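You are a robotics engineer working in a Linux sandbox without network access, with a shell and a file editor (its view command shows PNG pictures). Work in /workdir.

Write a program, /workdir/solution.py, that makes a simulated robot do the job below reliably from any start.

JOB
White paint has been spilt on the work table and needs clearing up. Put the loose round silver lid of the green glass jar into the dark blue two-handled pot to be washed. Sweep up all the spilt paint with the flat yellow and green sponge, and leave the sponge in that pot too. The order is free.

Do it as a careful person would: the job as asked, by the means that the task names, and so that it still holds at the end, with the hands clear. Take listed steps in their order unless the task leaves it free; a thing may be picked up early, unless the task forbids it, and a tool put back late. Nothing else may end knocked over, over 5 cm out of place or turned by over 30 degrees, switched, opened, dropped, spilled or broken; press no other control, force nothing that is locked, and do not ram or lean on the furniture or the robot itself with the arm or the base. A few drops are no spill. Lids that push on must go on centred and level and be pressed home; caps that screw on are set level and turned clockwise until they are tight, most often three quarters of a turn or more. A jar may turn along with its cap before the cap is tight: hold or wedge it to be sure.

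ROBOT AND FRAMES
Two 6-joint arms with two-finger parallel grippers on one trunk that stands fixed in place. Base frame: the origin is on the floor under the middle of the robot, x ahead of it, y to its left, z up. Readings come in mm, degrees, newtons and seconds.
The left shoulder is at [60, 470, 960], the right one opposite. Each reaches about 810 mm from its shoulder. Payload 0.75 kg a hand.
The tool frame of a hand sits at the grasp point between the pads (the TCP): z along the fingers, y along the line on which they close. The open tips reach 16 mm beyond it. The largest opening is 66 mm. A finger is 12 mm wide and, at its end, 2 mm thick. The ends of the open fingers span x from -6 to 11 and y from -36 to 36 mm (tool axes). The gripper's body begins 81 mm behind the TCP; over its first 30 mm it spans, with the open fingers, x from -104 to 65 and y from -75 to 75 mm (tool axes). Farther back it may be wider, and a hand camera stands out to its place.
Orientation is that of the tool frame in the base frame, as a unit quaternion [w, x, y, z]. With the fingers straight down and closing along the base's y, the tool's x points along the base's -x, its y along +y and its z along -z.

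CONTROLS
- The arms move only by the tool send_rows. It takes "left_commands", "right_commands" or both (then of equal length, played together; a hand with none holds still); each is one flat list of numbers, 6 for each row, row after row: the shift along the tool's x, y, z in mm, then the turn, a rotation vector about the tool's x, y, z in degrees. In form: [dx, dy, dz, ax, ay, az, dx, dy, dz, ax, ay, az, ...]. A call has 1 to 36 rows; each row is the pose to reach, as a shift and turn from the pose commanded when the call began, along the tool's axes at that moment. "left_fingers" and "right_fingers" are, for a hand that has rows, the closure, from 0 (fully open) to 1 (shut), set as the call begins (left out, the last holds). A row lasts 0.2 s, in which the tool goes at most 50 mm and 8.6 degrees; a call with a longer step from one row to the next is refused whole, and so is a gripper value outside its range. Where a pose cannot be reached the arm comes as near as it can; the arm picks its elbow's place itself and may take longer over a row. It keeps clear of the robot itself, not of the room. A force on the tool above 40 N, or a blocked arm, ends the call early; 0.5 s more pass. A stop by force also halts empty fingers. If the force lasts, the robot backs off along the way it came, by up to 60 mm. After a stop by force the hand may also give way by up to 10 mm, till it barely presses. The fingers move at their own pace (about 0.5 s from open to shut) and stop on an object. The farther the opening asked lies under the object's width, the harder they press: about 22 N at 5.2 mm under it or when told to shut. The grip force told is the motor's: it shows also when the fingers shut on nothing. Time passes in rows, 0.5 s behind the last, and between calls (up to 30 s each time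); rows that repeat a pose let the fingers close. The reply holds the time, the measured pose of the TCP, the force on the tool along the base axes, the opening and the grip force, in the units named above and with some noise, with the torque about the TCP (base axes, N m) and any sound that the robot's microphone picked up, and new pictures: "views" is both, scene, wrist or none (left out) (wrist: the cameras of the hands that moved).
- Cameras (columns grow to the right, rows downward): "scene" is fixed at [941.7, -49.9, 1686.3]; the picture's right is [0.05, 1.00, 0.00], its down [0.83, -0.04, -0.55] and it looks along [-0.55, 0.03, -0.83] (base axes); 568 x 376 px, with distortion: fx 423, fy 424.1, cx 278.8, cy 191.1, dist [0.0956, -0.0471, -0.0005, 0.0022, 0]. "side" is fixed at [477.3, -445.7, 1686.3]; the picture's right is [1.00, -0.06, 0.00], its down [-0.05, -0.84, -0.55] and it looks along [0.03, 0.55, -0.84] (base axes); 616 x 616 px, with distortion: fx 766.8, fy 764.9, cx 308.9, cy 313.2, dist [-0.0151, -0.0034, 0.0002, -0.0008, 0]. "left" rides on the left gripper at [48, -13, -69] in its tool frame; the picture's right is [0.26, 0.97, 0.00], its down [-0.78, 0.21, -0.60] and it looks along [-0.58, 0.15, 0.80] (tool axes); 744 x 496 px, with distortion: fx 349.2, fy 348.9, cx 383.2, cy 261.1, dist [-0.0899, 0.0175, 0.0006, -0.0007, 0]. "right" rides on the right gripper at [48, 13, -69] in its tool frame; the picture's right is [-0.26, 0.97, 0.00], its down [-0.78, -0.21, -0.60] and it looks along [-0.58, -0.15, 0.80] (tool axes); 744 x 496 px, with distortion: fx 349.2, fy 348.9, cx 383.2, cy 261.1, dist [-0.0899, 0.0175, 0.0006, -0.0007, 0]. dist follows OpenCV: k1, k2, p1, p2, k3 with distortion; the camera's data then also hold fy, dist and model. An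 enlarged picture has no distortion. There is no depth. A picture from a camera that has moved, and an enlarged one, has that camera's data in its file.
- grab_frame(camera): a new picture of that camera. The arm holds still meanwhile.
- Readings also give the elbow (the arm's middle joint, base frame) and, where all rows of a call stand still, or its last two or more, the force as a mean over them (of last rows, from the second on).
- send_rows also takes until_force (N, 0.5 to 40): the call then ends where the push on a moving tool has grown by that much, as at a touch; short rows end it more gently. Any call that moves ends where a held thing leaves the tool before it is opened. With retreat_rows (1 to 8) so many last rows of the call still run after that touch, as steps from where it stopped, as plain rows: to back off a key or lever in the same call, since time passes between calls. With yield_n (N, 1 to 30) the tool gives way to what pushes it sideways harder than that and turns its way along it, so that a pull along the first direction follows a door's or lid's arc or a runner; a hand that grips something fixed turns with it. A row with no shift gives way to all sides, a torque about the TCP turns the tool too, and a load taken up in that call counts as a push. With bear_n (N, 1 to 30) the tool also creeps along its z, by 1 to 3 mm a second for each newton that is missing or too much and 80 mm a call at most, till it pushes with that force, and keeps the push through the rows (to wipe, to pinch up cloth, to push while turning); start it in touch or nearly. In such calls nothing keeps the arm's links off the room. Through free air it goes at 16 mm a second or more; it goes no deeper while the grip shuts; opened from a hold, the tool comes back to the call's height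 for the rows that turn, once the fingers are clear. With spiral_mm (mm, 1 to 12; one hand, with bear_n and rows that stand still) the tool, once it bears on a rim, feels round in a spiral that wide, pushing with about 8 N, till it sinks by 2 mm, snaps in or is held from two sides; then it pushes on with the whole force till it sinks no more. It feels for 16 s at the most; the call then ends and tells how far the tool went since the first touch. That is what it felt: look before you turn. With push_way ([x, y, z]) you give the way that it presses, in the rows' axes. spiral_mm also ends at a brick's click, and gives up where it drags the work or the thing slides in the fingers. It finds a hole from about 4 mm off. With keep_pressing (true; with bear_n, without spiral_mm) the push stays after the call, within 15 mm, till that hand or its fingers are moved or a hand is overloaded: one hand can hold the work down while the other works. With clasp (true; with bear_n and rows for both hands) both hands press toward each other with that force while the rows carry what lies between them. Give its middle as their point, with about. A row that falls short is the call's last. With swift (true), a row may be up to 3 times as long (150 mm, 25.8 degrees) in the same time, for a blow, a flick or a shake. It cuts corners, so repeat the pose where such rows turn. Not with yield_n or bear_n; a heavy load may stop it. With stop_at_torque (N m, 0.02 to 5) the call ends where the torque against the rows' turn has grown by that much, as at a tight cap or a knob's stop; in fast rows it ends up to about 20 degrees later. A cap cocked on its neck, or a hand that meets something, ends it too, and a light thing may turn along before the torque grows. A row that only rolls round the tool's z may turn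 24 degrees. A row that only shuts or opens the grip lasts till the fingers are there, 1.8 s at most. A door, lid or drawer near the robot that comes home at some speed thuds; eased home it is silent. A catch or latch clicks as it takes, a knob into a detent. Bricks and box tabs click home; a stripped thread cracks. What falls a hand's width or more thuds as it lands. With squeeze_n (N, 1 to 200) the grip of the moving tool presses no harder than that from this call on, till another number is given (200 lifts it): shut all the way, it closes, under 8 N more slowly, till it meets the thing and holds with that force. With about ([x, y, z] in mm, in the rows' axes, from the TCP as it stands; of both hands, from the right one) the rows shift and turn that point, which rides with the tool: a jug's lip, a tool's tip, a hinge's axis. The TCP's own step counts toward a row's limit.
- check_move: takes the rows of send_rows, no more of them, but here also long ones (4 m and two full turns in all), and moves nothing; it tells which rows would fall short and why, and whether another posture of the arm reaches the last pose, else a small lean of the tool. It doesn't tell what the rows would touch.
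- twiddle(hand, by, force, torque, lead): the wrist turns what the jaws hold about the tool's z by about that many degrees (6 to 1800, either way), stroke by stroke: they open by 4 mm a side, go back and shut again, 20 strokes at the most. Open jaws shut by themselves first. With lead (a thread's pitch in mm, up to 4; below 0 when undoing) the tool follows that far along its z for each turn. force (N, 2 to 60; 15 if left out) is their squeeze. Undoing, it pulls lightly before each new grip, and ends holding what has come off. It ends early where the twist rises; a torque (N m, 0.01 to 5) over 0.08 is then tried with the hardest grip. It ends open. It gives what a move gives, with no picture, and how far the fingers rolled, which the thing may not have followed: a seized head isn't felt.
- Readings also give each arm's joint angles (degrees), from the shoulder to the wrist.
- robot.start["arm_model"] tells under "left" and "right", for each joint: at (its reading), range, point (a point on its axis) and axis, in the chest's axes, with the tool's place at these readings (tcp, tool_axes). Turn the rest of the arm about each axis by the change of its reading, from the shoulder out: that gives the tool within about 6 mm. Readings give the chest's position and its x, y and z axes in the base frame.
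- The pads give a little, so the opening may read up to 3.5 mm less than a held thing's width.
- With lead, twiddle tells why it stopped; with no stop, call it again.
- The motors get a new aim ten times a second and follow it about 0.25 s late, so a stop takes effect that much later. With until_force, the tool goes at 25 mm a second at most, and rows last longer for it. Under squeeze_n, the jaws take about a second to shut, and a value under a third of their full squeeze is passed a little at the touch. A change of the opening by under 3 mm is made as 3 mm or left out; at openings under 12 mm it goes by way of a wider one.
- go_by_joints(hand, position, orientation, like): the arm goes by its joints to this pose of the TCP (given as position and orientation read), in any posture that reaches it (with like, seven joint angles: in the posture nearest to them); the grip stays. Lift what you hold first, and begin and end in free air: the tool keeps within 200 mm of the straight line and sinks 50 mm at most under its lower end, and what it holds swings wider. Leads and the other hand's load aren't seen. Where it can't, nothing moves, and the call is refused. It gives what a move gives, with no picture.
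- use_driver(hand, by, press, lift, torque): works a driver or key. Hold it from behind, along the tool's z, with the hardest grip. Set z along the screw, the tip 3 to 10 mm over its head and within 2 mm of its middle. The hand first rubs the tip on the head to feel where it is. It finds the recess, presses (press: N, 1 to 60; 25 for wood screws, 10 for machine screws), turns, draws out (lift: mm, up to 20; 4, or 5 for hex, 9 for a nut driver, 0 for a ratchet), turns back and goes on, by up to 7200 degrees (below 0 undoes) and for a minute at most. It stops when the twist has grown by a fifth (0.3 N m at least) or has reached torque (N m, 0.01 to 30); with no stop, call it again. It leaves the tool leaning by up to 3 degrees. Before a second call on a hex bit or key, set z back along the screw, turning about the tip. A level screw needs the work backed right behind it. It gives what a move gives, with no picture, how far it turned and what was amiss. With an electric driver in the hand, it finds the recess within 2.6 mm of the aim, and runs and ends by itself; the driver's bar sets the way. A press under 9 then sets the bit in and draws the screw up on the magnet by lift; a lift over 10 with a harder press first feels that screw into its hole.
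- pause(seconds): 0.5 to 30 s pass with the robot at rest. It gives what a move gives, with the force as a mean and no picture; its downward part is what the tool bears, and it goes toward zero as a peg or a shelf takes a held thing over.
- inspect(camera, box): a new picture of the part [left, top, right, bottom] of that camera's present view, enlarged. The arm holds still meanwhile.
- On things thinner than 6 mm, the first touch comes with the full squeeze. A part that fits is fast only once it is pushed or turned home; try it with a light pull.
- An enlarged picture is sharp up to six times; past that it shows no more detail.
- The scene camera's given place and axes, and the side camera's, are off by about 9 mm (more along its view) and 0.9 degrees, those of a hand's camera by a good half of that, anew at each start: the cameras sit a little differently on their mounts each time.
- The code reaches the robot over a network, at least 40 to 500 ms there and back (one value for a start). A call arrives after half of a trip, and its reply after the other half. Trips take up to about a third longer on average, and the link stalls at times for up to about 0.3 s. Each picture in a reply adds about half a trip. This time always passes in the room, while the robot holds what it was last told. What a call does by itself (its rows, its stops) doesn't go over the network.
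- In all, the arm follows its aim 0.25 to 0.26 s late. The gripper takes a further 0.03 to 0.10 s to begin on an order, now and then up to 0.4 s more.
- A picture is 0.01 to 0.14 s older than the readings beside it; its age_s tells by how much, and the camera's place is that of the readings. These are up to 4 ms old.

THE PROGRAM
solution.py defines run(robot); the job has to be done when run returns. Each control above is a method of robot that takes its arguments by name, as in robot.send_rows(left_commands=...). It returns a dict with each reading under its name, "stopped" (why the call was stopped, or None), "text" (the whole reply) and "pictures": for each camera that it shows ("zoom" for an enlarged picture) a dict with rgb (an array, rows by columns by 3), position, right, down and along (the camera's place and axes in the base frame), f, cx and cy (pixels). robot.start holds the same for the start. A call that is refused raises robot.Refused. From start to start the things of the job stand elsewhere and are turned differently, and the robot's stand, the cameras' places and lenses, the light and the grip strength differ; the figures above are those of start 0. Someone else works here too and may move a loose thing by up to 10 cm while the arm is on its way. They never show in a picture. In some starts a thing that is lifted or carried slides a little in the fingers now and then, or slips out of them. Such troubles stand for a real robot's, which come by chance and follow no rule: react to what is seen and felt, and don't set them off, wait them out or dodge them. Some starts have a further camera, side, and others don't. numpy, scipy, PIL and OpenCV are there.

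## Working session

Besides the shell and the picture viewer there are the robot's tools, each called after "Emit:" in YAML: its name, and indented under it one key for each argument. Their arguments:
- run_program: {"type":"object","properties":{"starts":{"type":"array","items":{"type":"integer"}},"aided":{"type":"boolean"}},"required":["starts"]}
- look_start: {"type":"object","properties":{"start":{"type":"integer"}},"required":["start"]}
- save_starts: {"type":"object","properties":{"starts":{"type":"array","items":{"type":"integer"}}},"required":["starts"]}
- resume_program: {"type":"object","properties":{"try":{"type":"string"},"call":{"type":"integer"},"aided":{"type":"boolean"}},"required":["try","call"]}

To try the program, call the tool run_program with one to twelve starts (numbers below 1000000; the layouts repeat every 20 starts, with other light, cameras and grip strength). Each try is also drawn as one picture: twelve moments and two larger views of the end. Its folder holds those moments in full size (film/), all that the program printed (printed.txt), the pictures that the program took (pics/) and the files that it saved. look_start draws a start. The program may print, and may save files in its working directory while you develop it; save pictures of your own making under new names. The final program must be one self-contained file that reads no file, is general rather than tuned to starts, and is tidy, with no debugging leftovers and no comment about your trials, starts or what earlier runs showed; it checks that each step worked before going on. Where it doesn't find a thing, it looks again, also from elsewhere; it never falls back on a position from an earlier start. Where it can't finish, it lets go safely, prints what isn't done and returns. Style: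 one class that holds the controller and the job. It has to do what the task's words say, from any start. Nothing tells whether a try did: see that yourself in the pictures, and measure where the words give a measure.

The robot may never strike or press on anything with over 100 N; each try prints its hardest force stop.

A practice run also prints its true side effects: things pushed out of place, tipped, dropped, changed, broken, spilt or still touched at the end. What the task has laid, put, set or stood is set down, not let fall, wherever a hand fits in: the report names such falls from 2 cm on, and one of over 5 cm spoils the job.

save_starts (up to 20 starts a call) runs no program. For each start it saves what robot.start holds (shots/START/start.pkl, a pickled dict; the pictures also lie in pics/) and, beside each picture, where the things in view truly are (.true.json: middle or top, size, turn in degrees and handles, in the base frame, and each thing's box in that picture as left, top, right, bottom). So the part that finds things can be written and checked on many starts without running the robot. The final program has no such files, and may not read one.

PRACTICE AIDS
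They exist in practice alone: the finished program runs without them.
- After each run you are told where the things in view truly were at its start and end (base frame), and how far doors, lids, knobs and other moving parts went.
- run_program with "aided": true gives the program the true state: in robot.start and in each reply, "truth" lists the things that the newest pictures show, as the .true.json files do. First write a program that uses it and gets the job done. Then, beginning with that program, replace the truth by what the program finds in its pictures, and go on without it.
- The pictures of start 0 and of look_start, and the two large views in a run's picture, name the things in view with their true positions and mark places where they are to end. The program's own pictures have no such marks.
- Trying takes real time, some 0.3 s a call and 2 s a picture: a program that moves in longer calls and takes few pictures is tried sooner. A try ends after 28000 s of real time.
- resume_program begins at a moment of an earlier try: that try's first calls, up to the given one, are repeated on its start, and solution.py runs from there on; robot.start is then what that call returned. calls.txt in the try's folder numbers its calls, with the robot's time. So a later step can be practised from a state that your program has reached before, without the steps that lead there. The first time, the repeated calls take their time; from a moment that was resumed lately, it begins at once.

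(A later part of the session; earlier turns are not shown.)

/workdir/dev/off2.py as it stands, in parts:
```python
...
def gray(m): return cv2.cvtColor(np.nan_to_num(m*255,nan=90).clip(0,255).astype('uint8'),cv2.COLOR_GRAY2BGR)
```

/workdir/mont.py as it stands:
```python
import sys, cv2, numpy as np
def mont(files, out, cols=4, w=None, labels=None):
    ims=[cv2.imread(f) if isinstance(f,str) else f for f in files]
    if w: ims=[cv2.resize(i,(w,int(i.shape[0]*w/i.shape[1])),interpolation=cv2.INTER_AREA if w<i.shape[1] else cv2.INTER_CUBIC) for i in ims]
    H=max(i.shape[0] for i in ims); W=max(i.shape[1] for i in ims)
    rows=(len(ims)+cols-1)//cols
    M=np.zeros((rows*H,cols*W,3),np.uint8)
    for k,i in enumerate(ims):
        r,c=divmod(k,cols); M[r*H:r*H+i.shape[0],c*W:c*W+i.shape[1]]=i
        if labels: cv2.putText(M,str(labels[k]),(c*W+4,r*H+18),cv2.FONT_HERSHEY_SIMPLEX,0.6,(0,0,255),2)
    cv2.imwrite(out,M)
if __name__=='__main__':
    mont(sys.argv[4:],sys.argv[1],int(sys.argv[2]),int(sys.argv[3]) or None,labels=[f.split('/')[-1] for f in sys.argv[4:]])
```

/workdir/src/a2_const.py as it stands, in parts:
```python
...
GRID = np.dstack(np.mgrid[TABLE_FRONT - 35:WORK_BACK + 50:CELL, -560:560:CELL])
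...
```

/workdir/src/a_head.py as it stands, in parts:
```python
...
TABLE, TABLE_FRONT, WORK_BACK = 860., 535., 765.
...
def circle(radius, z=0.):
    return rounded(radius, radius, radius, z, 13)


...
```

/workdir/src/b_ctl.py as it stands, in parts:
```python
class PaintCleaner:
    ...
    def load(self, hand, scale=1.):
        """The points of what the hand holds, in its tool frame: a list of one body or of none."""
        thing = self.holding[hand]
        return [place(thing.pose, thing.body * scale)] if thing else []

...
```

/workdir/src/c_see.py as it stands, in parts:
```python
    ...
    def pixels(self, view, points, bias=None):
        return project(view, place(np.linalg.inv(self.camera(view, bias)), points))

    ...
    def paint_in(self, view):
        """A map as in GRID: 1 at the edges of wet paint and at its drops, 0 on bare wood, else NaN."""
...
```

Emit:
run_program:
  starts: [21,23,24,25,26,28]
  aided: true

```text
start 21: the program ran to its end; ended at 358 s after 165 calls; force stops 0; side effects: none; picture: runs/021_start21/film.png
truly, at the start (base frame, mm): jar lid middle [590.0, 230.0, 867.0], turned 90.0 degrees; enamel dye pot middle [655.0, 70.0, 910.0], turned -180.0 degrees; sponge middle [632.0, -85.0, 876.0]
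truly, at the end (base frame, mm): jar lid middle [680.0, 39.0, 871.0], turned 86.0 degrees; enamel dye pot middle [648.0, 76.0, 910.0], turned -180.0 degrees; sponge middle [555.0, -368.0, 876.0]; pigment jar middle [757.0, 335.0, 914.0], turned -41.0 degrees; plywood hang tag middle [800.0, 229.0, 862.0], turned -101.0 degrees; coat button middle [800.0, -320.0, 862.0], turned 56.0 degrees; coat button middle [800.0, -285.0, 862.0], turned 142.0 degrees; plywood hang tag middle [850.0, 259.0, 862.0], turned -79.0 degrees; leather fob middle [800.0, -500.0, 863.0], turned 90.0 degrees; coat button middle [835.0, -320.0, 862.0], turned 165.0 degrees; coat button middle [835.0, -285.0, 862.0], turned -48.0 degrees; embossing folder middle [840.0, 470.0, 862.0], turned 90.0 degrees; leather fob middle [845.0, -480.0, 863.0], turned 87.0 degrees; plywood hang tag middle [900.0, 289.0, 862.0], turned -75.0 degrees; badge blank middle [810.0, -170.0, 863.0], turned -90.0 degrees; leather fob middle [890.0, -460.0, 863.0], turned 101.0 degrees
truly, parts that move: badge press ram slides from 0 (shut) to 42 (open) mm: -0 at the start, -0 to -0 on the way, -0 at the end
Trouble: the fingers missed the sponge.
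Trouble: the sponge is not clearly seen in the right hand.
Trouble: the sponge is not clearly seen in the right hand.
Trouble: the sponge is not clearly seen in the right hand.
Trouble: the sponge is not clearly seen in the right hand.
Trouble: the pot is not where it was.
Not done: the sponge is not in the pot.

start 23: the program ran to its end; ended at 298 s after 117 calls; force stops 0; side effects: none; picture: runs/021_start23/film.png
truly, at the start (base frame, mm): jar lid middle [590.0, 280.0, 867.0], turned 90.0 degrees; enamel dye pot middle [655.0, 120.0, 910.0], turned -180.0 degrees; sponge middle [586.0, -32.0, 876.0]
truly, at the end (base frame, mm): jar lid middle [690.0, 87.0, 871.0], turned 75.0 degrees; enamel dye pot middle [650.0, 118.0, 910.0], turned 178.0 degrees; sponge middle [651.0, 123.0, 906.0]; pigment jar middle [691.0, 316.0, 914.0], turned 164.0 degrees; plywood hang tag middle [800.0, 279.0, 862.0], turned -101.0 degrees; coat button middle [800.0, -270.0, 862.0], turned 56.0 degrees; coat button middle [800.0, -235.0, 862.0], turned 142.0 degrees; coat button middle [835.0, -270.0, 862.0], turned 165.0 degrees; coat button middle [835.0, -235.0, 862.0], turned -48.0 degrees; leather fob middle [800.0, -450.0, 863.0], turned 90.0 degrees; plywood hang tag middle [850.0, 309.0, 862.0], turned -79.0 degrees; badge blank middle [810.0, -120.0, 863.0], turned -90.0 degrees; leather fob middle [845.0, -430.0, 863.0], turned 87.0 degrees; plywood hang tag middle [900.0, 339.0, 862.0], turned -75.0 degrees; leather fob middle [890.0, -410.0, 863.0], turned 101.0 degrees; embossing folder middle [840.0, 520.0, 862.0], turned 90.0 degrees
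truly, parts that move: badge press ram slides from 0 (shut) to 42 (open) mm: -0 at the start, -0 to -0 on the way, -0 at the end
The job is done.

start 24: the program ran to its end; ended at 703 s after 177 calls; force stops 0; side effects: none; picture: runs/021_start24/film.png
truly, at the start (base frame, mm): jar lid middle [590.0, 230.0, 867.0], turned 90.0 degrees; enamel dye pot middle [636.0, 70.0, 910.0], turned 2.0 degrees; sponge middle [600.0, -90.0, 876.0]
truly, at the end (base frame, mm): jar lid middle [664.0, 34.0, 871.0], turned 78.0 degrees; enamel dye pot middle [630.0, 67.0, 910.0], turned -1.0 degrees; sponge middle [629.0, 73.0, 906.0]; pigment jar middle [740.0, 355.0, 914.0], turned 76.0 degrees; coat button middle [800.0, -285.0, 862.0], turned 142.0 degrees; coat button middle [800.0, -320.0, 862.0], turned 56.0 degrees; plywood hang tag middle [800.0, 229.0, 862.0], turned -101.0 degrees; coat button middle [835.0, -285.0, 862.0], turned -48.0 degrees; coat button middle [835.0, -320.0, 862.0], turned 165.0 degrees; badge blank middle [810.0, -170.0, 863.0], turned -90.0 degrees; plywood hang tag middle [850.0, 259.0, 862.0], turned -79.0 degrees; leather fob middle [800.0, -500.0, 863.0], turned 90.0 degrees; embossing folder middle [840.0, 470.0, 862.0], turned 90.0 degrees; plywood hang tag middle [900.0, 289.0, 862.0], turned -75.0 degrees; leather fob middle [845.0, -480.0, 863.0], turned 87.0 degrees; badge blank middle [840.0, -95.0, 863.0], turned -90.0 degrees
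truly, parts that move: badge press ram slides from 0 (shut) to 42 (open) mm: -0 at the start, -0 to -0 on the way, -0 at the end; snap press ram slides from 0 (shut) to 42 (open) mm: -0 at the start, -0 to -0 on the way, -0 at the end
The job is done.

start 25: the program ran to its end; ended at 302 s after 119 calls; force stops 0; side effects: none; picture: runs/021_start25/film.png
truly, at the start (base frame, mm): jar lid middle [590.0, 230.0, 867.0], turned 90.0 degrees; enamel dye pot middle [655.0, 70.0, 910.0], turned -180.0 degrees; sponge middle [600.0, -90.0, 876.0]
truly, at the end (base frame, mm): jar lid middle [695.0, 65.0, 871.0], turned 71.0 degrees; enamel dye pot middle [651.0, 63.0, 910.0], turned 176.0 degrees; sponge middle [649.0, 43.0, 897.0]; coat button middle [800.0, -320.0, 862.0], turned 56.0 degrees; coat button middle [800.0, -285.0, 862.0], turned 142.0 degrees; plywood hang tag middle [800.0, 229.0, 862.0], turned -101.0 degrees; coat button middle [835.0, -320.0, 862.0], turned 165.0 degrees; coat button middle [835.0, -285.0, 862.0], turned -48.0 degrees; badge blank middle [810.0, -170.0, 863.0], turned -90.0 degrees; plywood hang tag middle [850.0, 259.0, 862.0], turned -79.0 degrees; leather fob middle [800.0, -500.0, 863.0], turned 90.0 degrees; leather fob middle [845.0, -480.0, 863.0], turned 87.0 degrees; embossing folder middle [840.0, 470.0, 862.0], turned 90.0 degrees; plywood hang tag middle [900.0, 289.0, 862.0], turned -75.0 degrees; badge blank middle [840.0, -95.0, 863.0], turned -90.0 degrees; leather fob middle [890.0, -460.0, 863.0], turned 101.0 degrees
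truly, parts that move: hole punch ram slides from 0 (shut) to 42 (open) mm: -0 at the start, -0 to -0 on the way, -0 at the end
The job is done.

start 26: the program ran to its end; ended at 629 s after 207 calls; force stops 0; side effects: none; picture: runs/021_start26/film.png
truly, at the start (base frame, mm): jar lid middle [590.0, 230.0, 867.0], turned 90.0 degrees; enamel dye pot middle [655.0, 70.0, 910.0], turned -180.0 degrees; sponge middle [638.0, -85.0, 876.0]
truly, at the end (base frame, mm): jar lid middle [704.0, 74.0, 871.0], turned 82.0 degrees; enamel dye pot middle [652.0, 70.0, 910.0], turned -180.0 degrees; sponge middle [646.0, 60.0, 897.0]; pigment jar middle [604.0, 450.0, 914.0], turned -80.0 degrees; coat button middle [800.0, -285.0, 862.0], turned 142.0 degrees; coat button middle [800.0, -320.0, 862.0], turned 56.0 degrees; plywood hang tag middle [800.0, 229.0, 862.0], turned -101.0 degrees; coat button middle [835.0, -285.0, 862.0], turned -48.0 degrees; coat button middle [835.0, -320.0, 862.0], turned 165.0 degrees; badge blank middle [810.0, -170.0, 863.0], turned -90.0 degrees; plywood hang tag middle [850.0, 259.0, 862.0], turned -79.0 degrees; leather fob middle [800.0, -500.0, 863.0], turned 90.0 degrees; embossing folder middle [840.0, 470.0, 862.0], turned 90.0 degrees; plywood hang tag middle [900.0, 289.0, 862.0], turned -75.0 degrees; leather fob middle [845.0, -480.0, 863.0], turned 87.0 degrees; badge blank middle [840.0, -95.0, 863.0], turned -90.0 degrees
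truly, parts that move: hole punch ram slides from 0 (shut) to 42 (open) mm: -0 at the start, -0 to -0 on the way, -0 at the end; hole punch lever turns from 0 (shut) to 43 (open) degrees: -0 at the start, -0 to -0 on the way, -0 at the end; badge press ram slides from 0 (shut) to 42 (open) mm: -0 at the start, -0 to -0 on the way, -0 at the end
Trouble: drops of paint are left.
The job is done.

start 28: the program ran to its end; ended at 464 s after 184 calls; force stops 0; side effects: none; picture: runs/021_start28/film.png
truly, at the start (base frame, mm): jar lid middle [590.0, 230.0, 867.0], turned 90.0 degrees; enamel dye pot middle [639.0, 71.0, 910.0], turned -174.0 degrees; sponge middle [600.0, -90.0, 876.0]
truly, at the end (base frame, mm): jar lid middle [668.0, 36.0, 871.0], turned 70.0 degrees; enamel dye pot middle [633.0, 70.0, 910.0], turned -173.0 degrees; sponge middle [629.0, 67.0, 907.0]; pigment jar middle [624.0, 331.0, 914.0], turned 86.0 degrees; coat button middle [800.0, -285.0, 862.0], turned 142.0 degrees; coat button middle [800.0, -320.0, 862.0], turned 56.0 degrees; plywood hang tag middle [800.0, 229.0, 862.0], turned -101.0 degrees; coat button middle [835.0, -285.0, 862.0], turned -48.0 degrees; coat button middle [835.0, -320.0, 862.0], turned 165.0 degrees; badge blank middle [810.0, -170.0, 863.0], turned -90.0 degrees; plywood hang tag middle [850.0, 259.0, 862.0], turned -79.0 degrees; leather fob middle [800.0, -500.0, 863.0], turned 90.0 degrees; leather fob middle [845.0, -480.0, 863.0], turned 87.0 degrees; plywood hang tag middle [900.0, 289.0, 862.0], turned -75.0 degrees; badge blank middle [840.0, -95.0, 863.0], turned -90.0 degrees; leather fob middle [890.0, -460.0, 863.0], turned 101.0 degrees
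Trouble: the lid is not where it was.
Trouble: the lid is not where it was.
Trouble: the pot is not where it was.
The job is done.
```

```bash
cd /workdir; for s in 21 23 24 25 26 28; do echo == $s; grep -E "^way|release|drops|TROUBLE" runs/021_start$s/dbg.txt | cut -c1-120; done; grep -n -B22 -A45 "fingers missed the sponge" runs/021_start21/dbg.txt | cut -c1-170
```

```text
== 21
way left (15, -15, 90) [590.   78.5]
release lid [622.1  37.  874.9] 865.1049093329088 reach 586 D 660
TROUBLE the fingers missed the sponge
drops 38 [ 574. -230.] [ 640. -146.]
drops 0 [ 572. -248.] [ 642. -146.]
drops 0 [ 572. -248.] [ 642. -146.]
TROUBLE the sponge is not clearly seen in the right hand
TROUBLE the sponge is not clearly seen in the right hand
TROUBLE the sponge is not clearly seen in the right hand
TROUBLE the sponge is not clearly seen in the right hand
way left (20, -5, 90) [650.6  72.3]
TROUBLE the pot is not where it was
way left (20, -5, 90) [650.6  72.3]
== 23
way left (10, -10, 90) [610.  130.6]
release lid [644.5  93.2 873.6] 865.0 reach 572 D 647
drops 53 [ 576. -194.] [ 642. -114.]
drops 0 [ 572. -194.] [642. -96.]
drops 0 [ 572. -194.] [642. -96.]
release sponge [625.2 115.4 915.8] 880.0 reach 535 D 649
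way left (10, -5, 90) [650.6 124.1]
== 24
way left (15, -10, 90) [590.   78.7]
release lid [628.7  44.5 873.5] 865.0 reach 585 D 662
drops 164 [ 588. -516.] [ 748. -130.]
drops 0 [ 570. -516.] [ 748. -130.]
drops 15 [ 570. -516.] [ 748. -130.]
drops 0 [ 570. -516.] [ 748. -130.]
drops 0 [ 570. -516.] [ 748. -130.]
release sponge [614.9  70.8 915.6] 880.0 reach 553 D 666
way left (15, -10, 90) [632.   72.7]
== 25
way left (20, -5, 90) [590.   80.8]
release lid [631.1  86.7 882.6] 866.2539723223313 reach 572 D 655
drops 77 [ 584. -234.] [ 652. -150.]
drops 0 [ 568. -234.] [ 652. -150.]
drops 0 [ 568. -234.] [ 652. -150.]
release sponge [598.3  62.1 905.3] 865.0 reach 572 D 655
way left (20, -5, 90) [653.6  69.9]
== 26
way left (15, -15, 90) [590.  81.]
release lid [637.5  72.4 883.3] 866.211351342036 reach 576 D 664
drops 68 [ 576. -224.] [ 642. -138.]
drops 0 [ 572. -228.] [ 644. -136.]
drops 7 [ 572. -228.] [ 644. -136.]
drops 37 [ 572. -228.] [658. -56.]
drops 37 [ 572. -228.] [680. -56.]
drops 31 [ 572. -228.] [680. -46.]
drops 16 [ 572. -228.] [680. -46.]
TROUBLE drops of paint are left
drops 6 [ 572. -228.] [680. -46.]
drops 0 [ 572. -228.] [680. -46.]
drops 0 [ 572. -228.] [680. -46.]
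release sponge [602.3  65.9 905. ] 865.0287230456314 reach 576 D 661
way left (20, -10, 90) [652.1  76.3]
== 28
way left (15, -10, 90) [590.   83.3]
TROUBLE the lid is not where it was
TROUBLE the lid is not where it was
TROUBLE the pot is not where it was
way right (40, 20, -90) [590.   96.3]
release lid [632.3  81.1 876.2] 865.0 reach 570 D 643
drops 52 [ 580. -232.] [ 648. -148.]
drops 7 [ 572. -232.] [ 648. -148.]
drops 0 [ 572. -232.] [ 648. -148.]
drops 0 [ 572. -232.] [ 648. -148.]
release sponge [614.6 105.8 915.4] 880.0 reach 535 D 647
way left (15, -10, 90) [635.   71.7]
42-   84 l to [ 619.   40. 1011.  -36.   47.   -6.] e [ -0.2  -1.2 -12.5] 1.2 Fz -6.1 w 66.0 0.0
43-   86 l send 66 w 66.0 0.0
44-   89 l to [ 468.  112. 1071.  -43.   16.    0.] e [-1.1  2.7  1.1] 0.2 Fz 2.0 w 66.0 0.1
45-      match [584.  80.] 0 0.93
46-      fit v12 [590.9  78.3 960.    0.    0.    0. ] d [ 6.9 -1.7  0. ] bias [-1.5 -0.3  1.7] q 0.93
47-   95 r to [ 552. -242. 1061.   26.   16.    0.] e [ 0.1 -1.4 -4.9] 1.2 Fz -8.5 w 66.0 0.2
48-   99 r to [ 550. -243. 1057.   26.   18.    0.] e [0.3 0.1 3.4] 0.6 Fz 4.9 w 66.0 0.0
49-      match [622. -88.] 4 1.00
50-  104 r to [ 580. -131.  982.   34.   28.    0.] e [-0.2  0.3 -4.9] 0.6 Fz -6.1 w 66.0 0.0
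51-      match [626. -90.] 4 1.00
52-      fit v15 [635.1 -84.  876.    0.    0.  -11.7] d [9.1 6.  0. ] bias [ 0.6  1.1 -2. ] q 0.94
53-  110 r to [590. -83. 937. -28.  48.  21.] e [0.  0.4 0. ] 0.4 Fz -0.5 w 66.0 0.0
54-      fit v16 [636.2 -91.6 876.    0.    0.  -13.4] d [ 1.1 -7.7  0. ] bias [ 2.7  1.  -1.7] q 0.93
55-  113 r to [601. -92. 905. -29.  48.  21.] e [-0.6  0.7  0.5] 0.2 Fz 6.2 w 66.0 0.0
56-      fit v17 [635.8 -91.7 876.    0.    0.  -13.3] d [-0.4 -0.1  0. ] bias [ 2.6  1.  -1.4] q 0.90
57-  116 r to [602. -84. 905. -29.  48.  21.] e [ 2.7 -3.3  1.9] 0.5 Fz -0.3 w 66.0 0.1
58-      fit v18 [636.9 -90.7 876.    0.    0.  -12.9] d [1.1 1.  0. ] bias [ 2.5  1.2 -1.5] q 0.89
59-  119 r to [604. -82. 902. -21.  49.  11.] e [ 2.   0.9 14.2] 2.1 Fz 4.9 w 66.0 0.1
60-      fit v19 [636.3 -89.1 876.    0.    0.  -15.5] d [-0.6  1.5  0. ] bias [ 2.8  1.  -1.6] q 0.84
61-  123 r to [603. -81. 888. -24.  49.  11.] e [ 3.1  4.2 27.3] 3.2 Fz 9.0 w 66.0 0.0
62-      fit v20 [636.4 -89.1 876.    0.    0.  -15.7] d [0. 0. 0.] bias [ 2.9  1.  -1.7] q 0.84
63-  126 r send 36 w 36.0 0.0
64:TROUBLE the fingers missed the sponge
65-  127 l send 66 w 66.0 0.0
66-  129 l send 66 w 66.0 0.1
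67-  130 r send 61 w 61.0 0.0
68-  134 r to [570. -73. 998. -33.  52.  23.] e [-2.7  4.   6.2] 1.1 Fz -7.5 w 61.0 0.1
69-  136 r send 66 w 66.0 0.0
70-  140 r to [ 575. -300. 1053.   20.   35.   -0.] e [-2.  -2.6 16.7] 3.0 Fz -7.3 w 66.0 0.1
71-  142 l to [ 471.  117. 1071.  -42.   16.    0.] e [ 0. -1.  0.] 0.3 Fz -12.4 w 66.0 0.0
72-      match [598.  90.] 0 0.93
73-      fit v21 [597.5  89.3 960.    0.    0.    0. ] d [-0.5 -0.7  0. ] bias [-1.5 -0.3  1.6] q 0.94
74-  146 r to [ 550. -243. 1057.   26.   18.    0.] e [ 0.5 -1.8 -1.6] 0.3 Fz -11.9 w 66.0 0.1
75-      match [632. -78.] 3 1.00
76-  150 r to [ 588. -123.  980.   34.   30.    0.] e [ 0.2 -0.1 -4.2] 0.8 Fz -4.6 w 66.0 0.1
77-      match [634. -82.] 4 1.00
78-      fit v23 [635.5 -82.2 876.    0.    0.  -14.4] d [ 1.5 -0.2  0. ] bias [ 0.8  1.  -2. ] q 0.95
79-  156 r to [589. -79. 936. -34.  54.  24.] e [ 0.6 -0.6 -3.1] 0.3 Fz 0.1 w 66.0 0.1
80-      fit v24 [636.6 -90.4 876.    0.    0.  -16.4] d [ 1.1 -8.2  0. ] bias [ 2.7  1.1 -1.5] q 0.90
81-  160 r to [600. -88. 904. -36.  54.  24.] e [-0.1  1.6  4.3] 0.3 Fz 5.2 w 66.0 0.1
82-      fit v25 [636.  -90.3 876.    0.    0.  -16.4] d [-0.6  0.1  0. ] bias [ 2.4  1.1 -1.3] q 0.80
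83-  162 r to [602. -81. 904. -36.  54.  24.] e [ 0.8 -0.8  0.5] 0.1 Fz 1.3 w 66.0 0.1
84-      fit v26 [637.1 -89.  876.    0.    0.  -18.7] d [1.  1.4 0. ] bias [ 2.7  1.1 -1.1] q 0.81
85-  166 r to [604. -77. 900. -29.  55.  12.] e [ 2.  -0.1  6.2] 1.0 Fz 1.7 w 66.0 0.0
86-      fit v27 [637.4 -86.9 876.    0.    0.  -19.5] d [0.3 2.  0. ] bias [ 3.   1.  -1.5] q 0.79
87-  169 r to [604. -76. 886. -30.  55.  12.] e [ 2.5  1.6 11.9] 1.2 Fz 6.3 w 66.0 0.0
88-      fit v28 [639.  -87.3 876.    0.    0.  -21.4] d [ 1.6 -0.4  0. ] bias [ 3.7  0.1 -3.2] q 0.79
89-  172 r send 36 w 37.2 4.1
90-  174 r to [608. -73. 929. -35.  59.  19.] e [-1.7  1.3 -2.9] 0.7 Fz -8.7 w 36.9 3.3
91-  176 r to [ 572. -125.  923.  -10.   58.   15.] e [-1.   0.1  1.5] 0.6 Fz -7.1 w 36.9 2.9
92-  187 r to [ 572. -202.  918.  -10.   58.   15.] e [-0.4  3.3  4.3] 0.7 Fz -7.6 w 36.9 3.3
93-  190 r send None w 36.9 2.4 right hand out of reach, approached as far as the arm can: row 12 (row 12: joint 6 at its end (1 is at the sho
94-  190 r to [ 560. -404.  918.  -10.   58.   15.] e [ 3.1 19.1  4.4] 0.2 Fz -8.2 w 36.9 2.4
95-  194 l to [ 493.  -28. 1011.  -50.   42.   -0.] e [-0.6  0.1 -0.5] 0.3 Fz -3.0 w 66.0 0.0
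96-  198 l to [ 476.  127. 1071.  -41.   16.    0.] e [0.7 0.3 0.4] 0.4 Fz -8.1 w 66.0 0.0
97-      match [606. 102.] 0 0.92
98-      fit v31 [606.3 104.6 960.    0.    0.    0. ] d [0.3 2.6 0. ] bias [-4.5  0.1  1. ] q 0.90
99-paint cover 1.00 38
100-drops 38 [ 574. -230.] [ 640. -146.]
101-  204 r to [ 572. -125.  923.  -10.   58.   15.] e [ 2.6 -1.4 -4.4] 0.7 Fz 1.9 w 36.9 3.3
102-  215 r to [ 572. -211.  918.  -10.   58.   15.] e [-1.5  5.4 -0.9] 0.8 Fz -8.2 w 36.9 3.0
103-  218 r send None w 36.9 3.0 right hand out of reach, approached as far as the arm can: row 11 (row 11: joint 6 at its end (1 is at the sho
104-  218 r to [ 560. -422.  918.  -10.   58.   15.] e [ 2.3 34.3  4.7] 0.5 Fz -7.5 w 36.9 3.0
105-  222 l to [ 494.  -36. 1011.  -51.   42.   -0.] e [ 0.1  1.  -1.4] 0.3 Fz -4.5 w 66.0 0.0
106-  226 l to [ 484.  142. 1071.  -39.   16.    0.] e [-0.2  0.4  1.3] 0.6 Fz -9.3 w 66.0 0.1
107-      match [608. 102.] 0 0.91
108-      fit v34 [606.9 104.6 960.    0.    0.    0. ] d [-1.1  2.6  0. ] bias [-3.9 -0.1  1.1] q 0.89
109-paint cover 1.00 0
```

View /workdir/runs/021_start21/film.png

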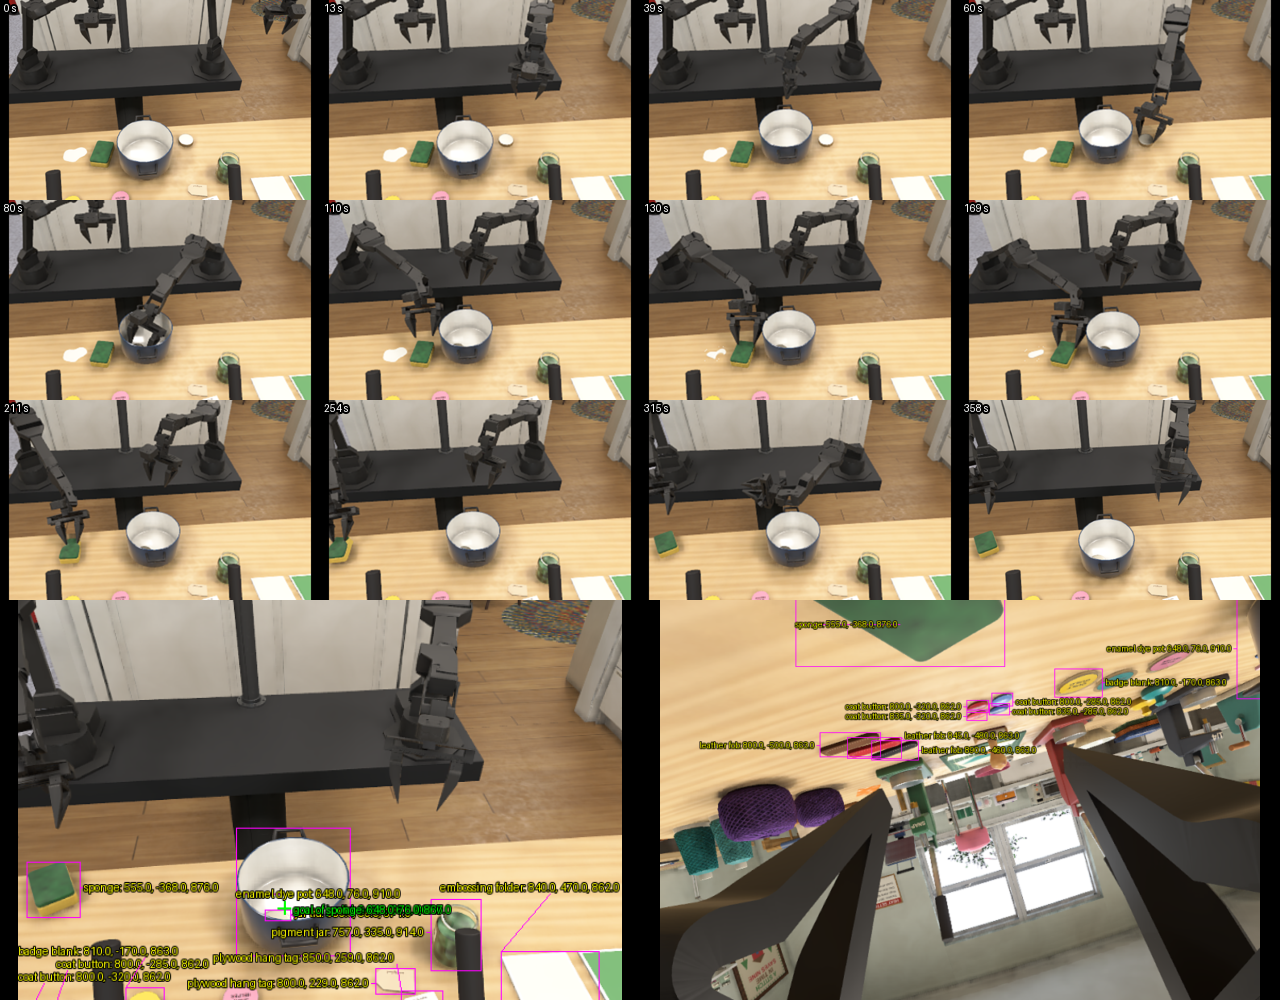

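```bash
cd /workdir; grep -n -B12 -A3 "TROUBLE" runs/021_start28/dbg.txt | cut -c1-150 | head -70; grep -n "fit v" runs/021_start21/dbg.txt | tail -12 | cut -c1-150; grep -n -B4 "^drops" runs/021_start26/dbg.txt | grep "fit\|drops" | cut -c1-100;  grep -n -B4 "^drops" runs/021_start24/dbg.txt | grep "fit\|drops" | cut -c1-100; grep "fit v" runs/021_start24/dbg.txt | head -12 | cut -c1-60
```

```text
21-   41 l to [ 461.  118. 1076.  -42.   18.    0.] e [-1.8 -1.4 -2. ] 0.2 Fz -10.3 w 65.9 0.0
22-      match [594.  76.] 0 0.86
23-      fit v05 [587.2  76.6 960.    0.    0.    0. ] d [-6.8  0.6  0. ] bias [-4.2  3.5 -2.3] q 0.88
24-   46 l to [ 551.  287. 1065.  -21.   14.    0.] e [ 1.4  2.1 -2.5] 0.8 Fz -13.2 w 65.9 0.1
25-      match [588. 232.] 0 0.94
26-      match [626. 330.] 0 0.70
27-   50 l to [565. 249. 996. -24.  10.   0.] e [-0.8  0.5 -0.7] 0.2 Fz -5.6 w 65.9 0.0
28-      match [588. 234.] 0 0.97
29-      fit v07 [587.3 232.3 875.    0.    0.    0. ] d [-0.7 -1.7  0. ] bias [-5.7  4.  -1.9] q 1.00
30-   54 l to [557. 240. 921. -14.  45.   0.] e [-0.5 -0.7  3.2] 0.2 Fz -3.5 w 65.9 0.0
31-      match [580. 248.] 0 0.81
32-      fit v08 [590.  247.1 875.    0.    0.    0. ] d [10.  -0.9  0. ] bias [0.5 2.3 0. ] q 0.79
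33:TROUBLE the lid is not where it was
34-   57 l send 66 w 65.9 0.0
35-   60 l to [524. 249. 998. -11.  47.  -4.] e [-1.   1.1  1.2] 0.1 Fz -5.2 w 65.9 0.0
36-   62 l send 66 w 65.9 0.1
--
45-   77 l to [563. 251. 995. -24.  12.  -0.] e [-2.  -0.1  0.7] 0.1 Fz 5.5 w 65.9 0.1
46-      match [590. 234.] 0 0.96
47-      fit v11 [587.3 232.4 875.    0.    0.    0. ] d [-2.7 -1.6  0. ] bias [-5.7  3.8 -2. ] q 1.00
48-   81 l to [ 551.  287. 1065.  -21.   14.    0.] e [ 0.7  0.8 -1.6] 0.5 Fz -1.2 w 65.9 0.0
49-      match [586. 234.] 0 0.94
50-      match [624. 330.] 0 0.70
51-   85 l to [555. 255. 994. -24.  14.   0.] e [ 0.1  0.5 -0.8] 0.5 Fz 8.3 w 65.9 0.0
52-      match [588. 236.] 0 0.96
53-      fit v13 [587.4 233.3 875.    0.    0.    0. ] d [-0.6 -2.7  0. ] bias [-5.4  4.  -1.9] q 1.00
54-   90 l to [557. 241. 921. -14.  45.   0.] e [-0.2 -1.  -4.6] 0.6 Fz 4.8 w 65.9 0.0
55-      match [578. 250.] 0 0.71
56-      fit v14 [590.  247.2 875.    0.    0.    0. ] d [12.  -2.8  0. ] bias [ 0.4  2.2 -0.1] q 0.81
57:TROUBLE the lid is not where it was
58-   92 l send 66 w 65.9 0.0
59-   96 l to [525. 249. 998. -11.  48.  -4.] e [-1.3 -0.3  1.6] 0.3 Fz -8.9 w 65.9 0.1
60-   97 l send 66 w 65.9 0.0
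--
75-  121 l to [548. 258. 991. -24.  18.   0.] e [-1.  -1.  -2.3] 0.5 Fz 4.9 w 65.9 0.2
76-      match [590. 236.] 0 0.96
77-      fit v19 [587.6 233.9 875.    0.    0.    0. ] d [-2.4 -2.1  0. ] bias [-5.3  3.8 -1.9] q 1.00
78-  125 l to [557. 242. 921. -14.  45.   0.] e [0.9 0.3 0.1] 0.5 Fz 7.7 w 65.9 0.0
79-      match [582. 250.] 0 0.94
80-      fit v20 [592.6 247.  875.    0.    0.    0. ] d [10.6 -3.   0. ] bias [-0.5  2.  -3.2] q 0.82
81-  129 l to [586. 249. 878. -14.  45.   0.] e [-1.3 -0.9 -2.1] 0.1 Fz 5.2 w 65.9 0.0
82-  131 l to [586. 249. 878. -14.  45.   0.] e [ 1.6  1.9 -0.2] 0.6 Fz 1.2 w 65.9 0.1
83-  133 l send 0 w 56.2 32.6
84-  135 l to [591. 249. 909. -13.  48.  -1.] e [ 0.5  1.7 -2.6] 0.5 Fz -8.3 w 56.2 33.6
85-  139 l to [ 555.  100. 1050.  -37.   40.    0.] e [-0.8  1.1  0.2] 0.4 Fz -9.6 w 56.2 33.0
86-      fit v21 [587.2  54.3 960.    0.    0.    0. ] d [  0.2 -22.1   0. ] bias [-2.2  2.3 -0.2] q 0.89
87:TROUBLE the pot is not where it was
88-  141 r send 66 w 65.9 0.0
89-  143 r send 66 w 65.9 0.0
90-  147 l to [ 575.  300. 1053.  -20.   35.    0.] e [-0.3 -1.4  1.4] 0.4 Fz 5.4 w 56.2 32.9
78:      fit v23 [635.5 -82.2 876.    0.    0.  -14.4] d [ 1.5 -0.2  0. ] bias [ 0.8  1.  -2. ] q 0.95
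80:      fit v24 [636.6 -90.4 876.    0.    0.  -16.4] d [ 1.1 -8.2  0. ] bias [ 2.7  1.1 -1.5] q 0.90
82:      fit v25 [636.  -90.3 876.    0.    0.  -16.4] d [-0.6  0.1  0. ] bias [ 2.4  1.1 -1.3] q 0.80
84:      fit v26 [637.1 -89.  876.    0.    0.  -18.7] d [1.  1.4 0. ] bias [ 2.7  1.1 -1.1] q 0.81
86:      fit v27 [637.4 -86.9 876.    0.    0.  -19.5] d [0.3 2.  0. ] bias [ 3.   1.  -1.5] q 0.79
88:      fit v28 [639.  -87.3 876.    0.    0.  -21.4] d [ 1.6 -0.4  0. ] bias [ 3.7  0.1 -3.2] q 0.79
98:      fit v31 [606.3 104.6 960.    0.    0.    0. ] d [0.3 2.6 0. ] bias [-4.5  0.1  1. ] q 0.90
108:      fit v34 [606.9 104.6 960.    0.    0.    0. ] d [-1.1  2.6  0. ] bias [-3.9 -0.1  1.1] q 0.89
118:      fit v37 [607.  104.6 960.    0.    0.    0. ] d [1.  2.6 0. ] bias [-4.  -0.   0.9] q 0.93
177:      fit v42 [607.  104.6 960.    0.    0.    0. ] d [0. 0. 0.] bias [-1.5 -0.3  1.6] q 0.00
189:      fit v43 [606.4 101.7 960.    0.    0.    0. ] d [-0.6 -3.   0. ] bias [-1.8  1.   1.5] q 0.80
198:      fit v44 [646.   78.7 960.    0.    0.    0. ] d [ 4.  -3.3  0. ] bias [-4.3  0.3  0.3] q 0.93
71-      fit v23 [591.   82.4 960.    0.    0.    0. ] d [-1.   2.4  0. ] bias [-1.1 -0.5  1. ] q 0.
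73:drops 68 [ 576. -224.] [ 642. -138.]
80-      fit v26 [591.2  82.2 960.    0.    0.    0. ] d [-0.8  2.2  0. ] bias [ 0.  -0.7  1.4] q 0.
82:drops 0 [ 572. -228.] [ 644. -136.]
89-      fit v29 [591.2  82.5 960.    0.    0.    0. ] d [-0.8  2.5  0. ] bias [-0.7 -0.6  1.1] q 0.
91:drops 7 [ 572. -228.] [ 644. -136.]
100-      fit v32 [592.4  84.5 960.    0.    0.    0. ] d [0.4 2.5 0. ] bias [-2.2 -0.5  0.7] q 0.88
102:drops 37 [ 572. -228.] [658. -56.]
111-      fit v35 [593.6  85.3 960.    0.    0.    0. ] d [-0.4  3.3  0. ] bias [-0.5 -0.6  1.2] q 0
113:drops 37 [ 572. -228.] [680. -56.]
122-      fit v38 [595.2  87.8 960.    0.    0.    0. ] d [1.2 3.8 0. ] bias [-1.1 -0.6  1. ] q 0.88
124:drops 31 [ 572. -228.] [680. -46.]
133-      fit v41 [596.2  89.1 960.    0.    0.    0. ] d [0.2 3.1 0. ] bias [-0.9 -0.7  1.1] q 0.88
135:drops 16 [ 572. -228.] [680. -46.]
151-      fit v45 [597.   89.6 960.    0.    0.    0. ] d [1.  1.6 0. ] bias [-0.2 -0.7  1.1] q 0.88
153:drops 6 [ 572. -228.] [680. -46.]
162-      fit v48 [596.8  89.6 960.    0.    0.    0. ] d [0.8 1.6 0. ] bias [-0.9 -0.6  0.8] q 0.87
164:drops 0 [ 572. -228.] [680. -46.]
173-      fit v51 [597.4  90.9 960.    0.    0.    0. ] d [-0.6  0.9  0. ] bias [-0.4 -0.7  1. ] q 0
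175:drops 0 [ 572. -228.] [680. -46.]
73-      fit v23 [591.1  75.  960.    0.    0.    0. ] d [-0.9  1.   0. ] bias [-7.2  2.3 -0.9] q 0.
75:drops 164 [ 588. -516.] [ 748. -130.]
86-      fit v26 [591.2  75.5 960.    0.    0.    0. ] d [-0.8  1.5  0. ] bias [-6.9  2.5 -0.9] q 0.
88:drops 0 [ 570. -516.] [ 748. -130.]
99-      fit v29 [591.2  75.5 960.    0.    0.    0. ] d [-0.8  1.5  0. ] bias [-6.9  2.5 -0.9] q 0.
101:drops 15 [ 570. -516.] [ 748. -130.]
112-      fit v32 [591.2  75.3 960.    0.    0.    0. ] d [-0.8  1.3  0. ] bias [-6.4  2.3 -0.8] q 0
114:drops 0 [ 570. -516.] [ 748. -130.]
125-      fit v35 [590.9  75.  960.    0.    0.    0. ] d [-1.1  1.   0. ] bias [-8.   2.3 -1.2] q 0
127:drops 0 [ 570. -516.] [ 748. -130.]
      fit v01 [632.6  73.7 960.    0.    0.    0. ] d [-3.4 
      fit v03 [588.2 231.2 875.    0.    0.    0. ] d [-3.8 
      fit v04 [632.   72.7 960.    0.    0.    0. ] d [-0.7 
      fit v05 [590.6  74.7 960.    0.    0.    0. ] d [-3.4 
      fit v07 [588.5 231.  875.    0.    0.    0. ] d [-1.5 
      fit v08 [590.5 235.  875.    0.    0.    0. ] d [ 4.5 
      fit v09 [590.3  74.2 960.    0.    0.   -2. ] d [-0.3 
      fit v12 [591.3  74.3 960.    0.    0.    0. ] d [ 9.3 
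      fit v15 [604.3 -98.1 876.    0.    0.   -4.5] d [10.3 
      fit v16 [ 603.9 -101.3  876.     0.     0.    -5.3] d 
      fit v17 [ 604.  -101.5  876.     0.     0.    -5.6] d 
      fit v18 [604.2 -99.5 876.    0.    0.   -6.4] d [0.2 2
```

```bash
cd /workdir; cat > dev/pv.py <<'E'
from dev.off2 import *
def pv(run,k,size=(600,400)):
    l=load(run); c,v=at(l[k]); c.paint_in(v); img=np.ascontiguousarray(l[k]['pic']['rgb'][:,:,::-1]).copy()
    m=c.paint_in(v); pts=np.c_[GRID[m==1],np.full((m==1).sum(),TABLE)]
    o=img.copy()
    for x in c.pixels(v,pts): cv2.circle(o,tuple(np.round(x).astype(int).tolist()),1,(0,0,255),-1)
    return np.hstack([cv2.resize(x,size) for x in (img,o,gray(c.dbg*5+.3))])
if __name__=='__main__':
    a=sys.argv[1:]; cv2.imwrite('view/a.png',np.vstack([pv(a[i],int(a[i+1])) for i in range(0,len(a),2)]))
E
python3 -m dev.pv 021_start24 13 021_start24 28 021_start26 28 021_start26 31; python3 mont.py view/b.png 3 600 runs/021_start28/v0[78].jpg runs/021_start28/v2[01].jpg runs/021_start21/v3[8].jpg runs/021_start21/v42.jpg
```

```text
(no output)
```

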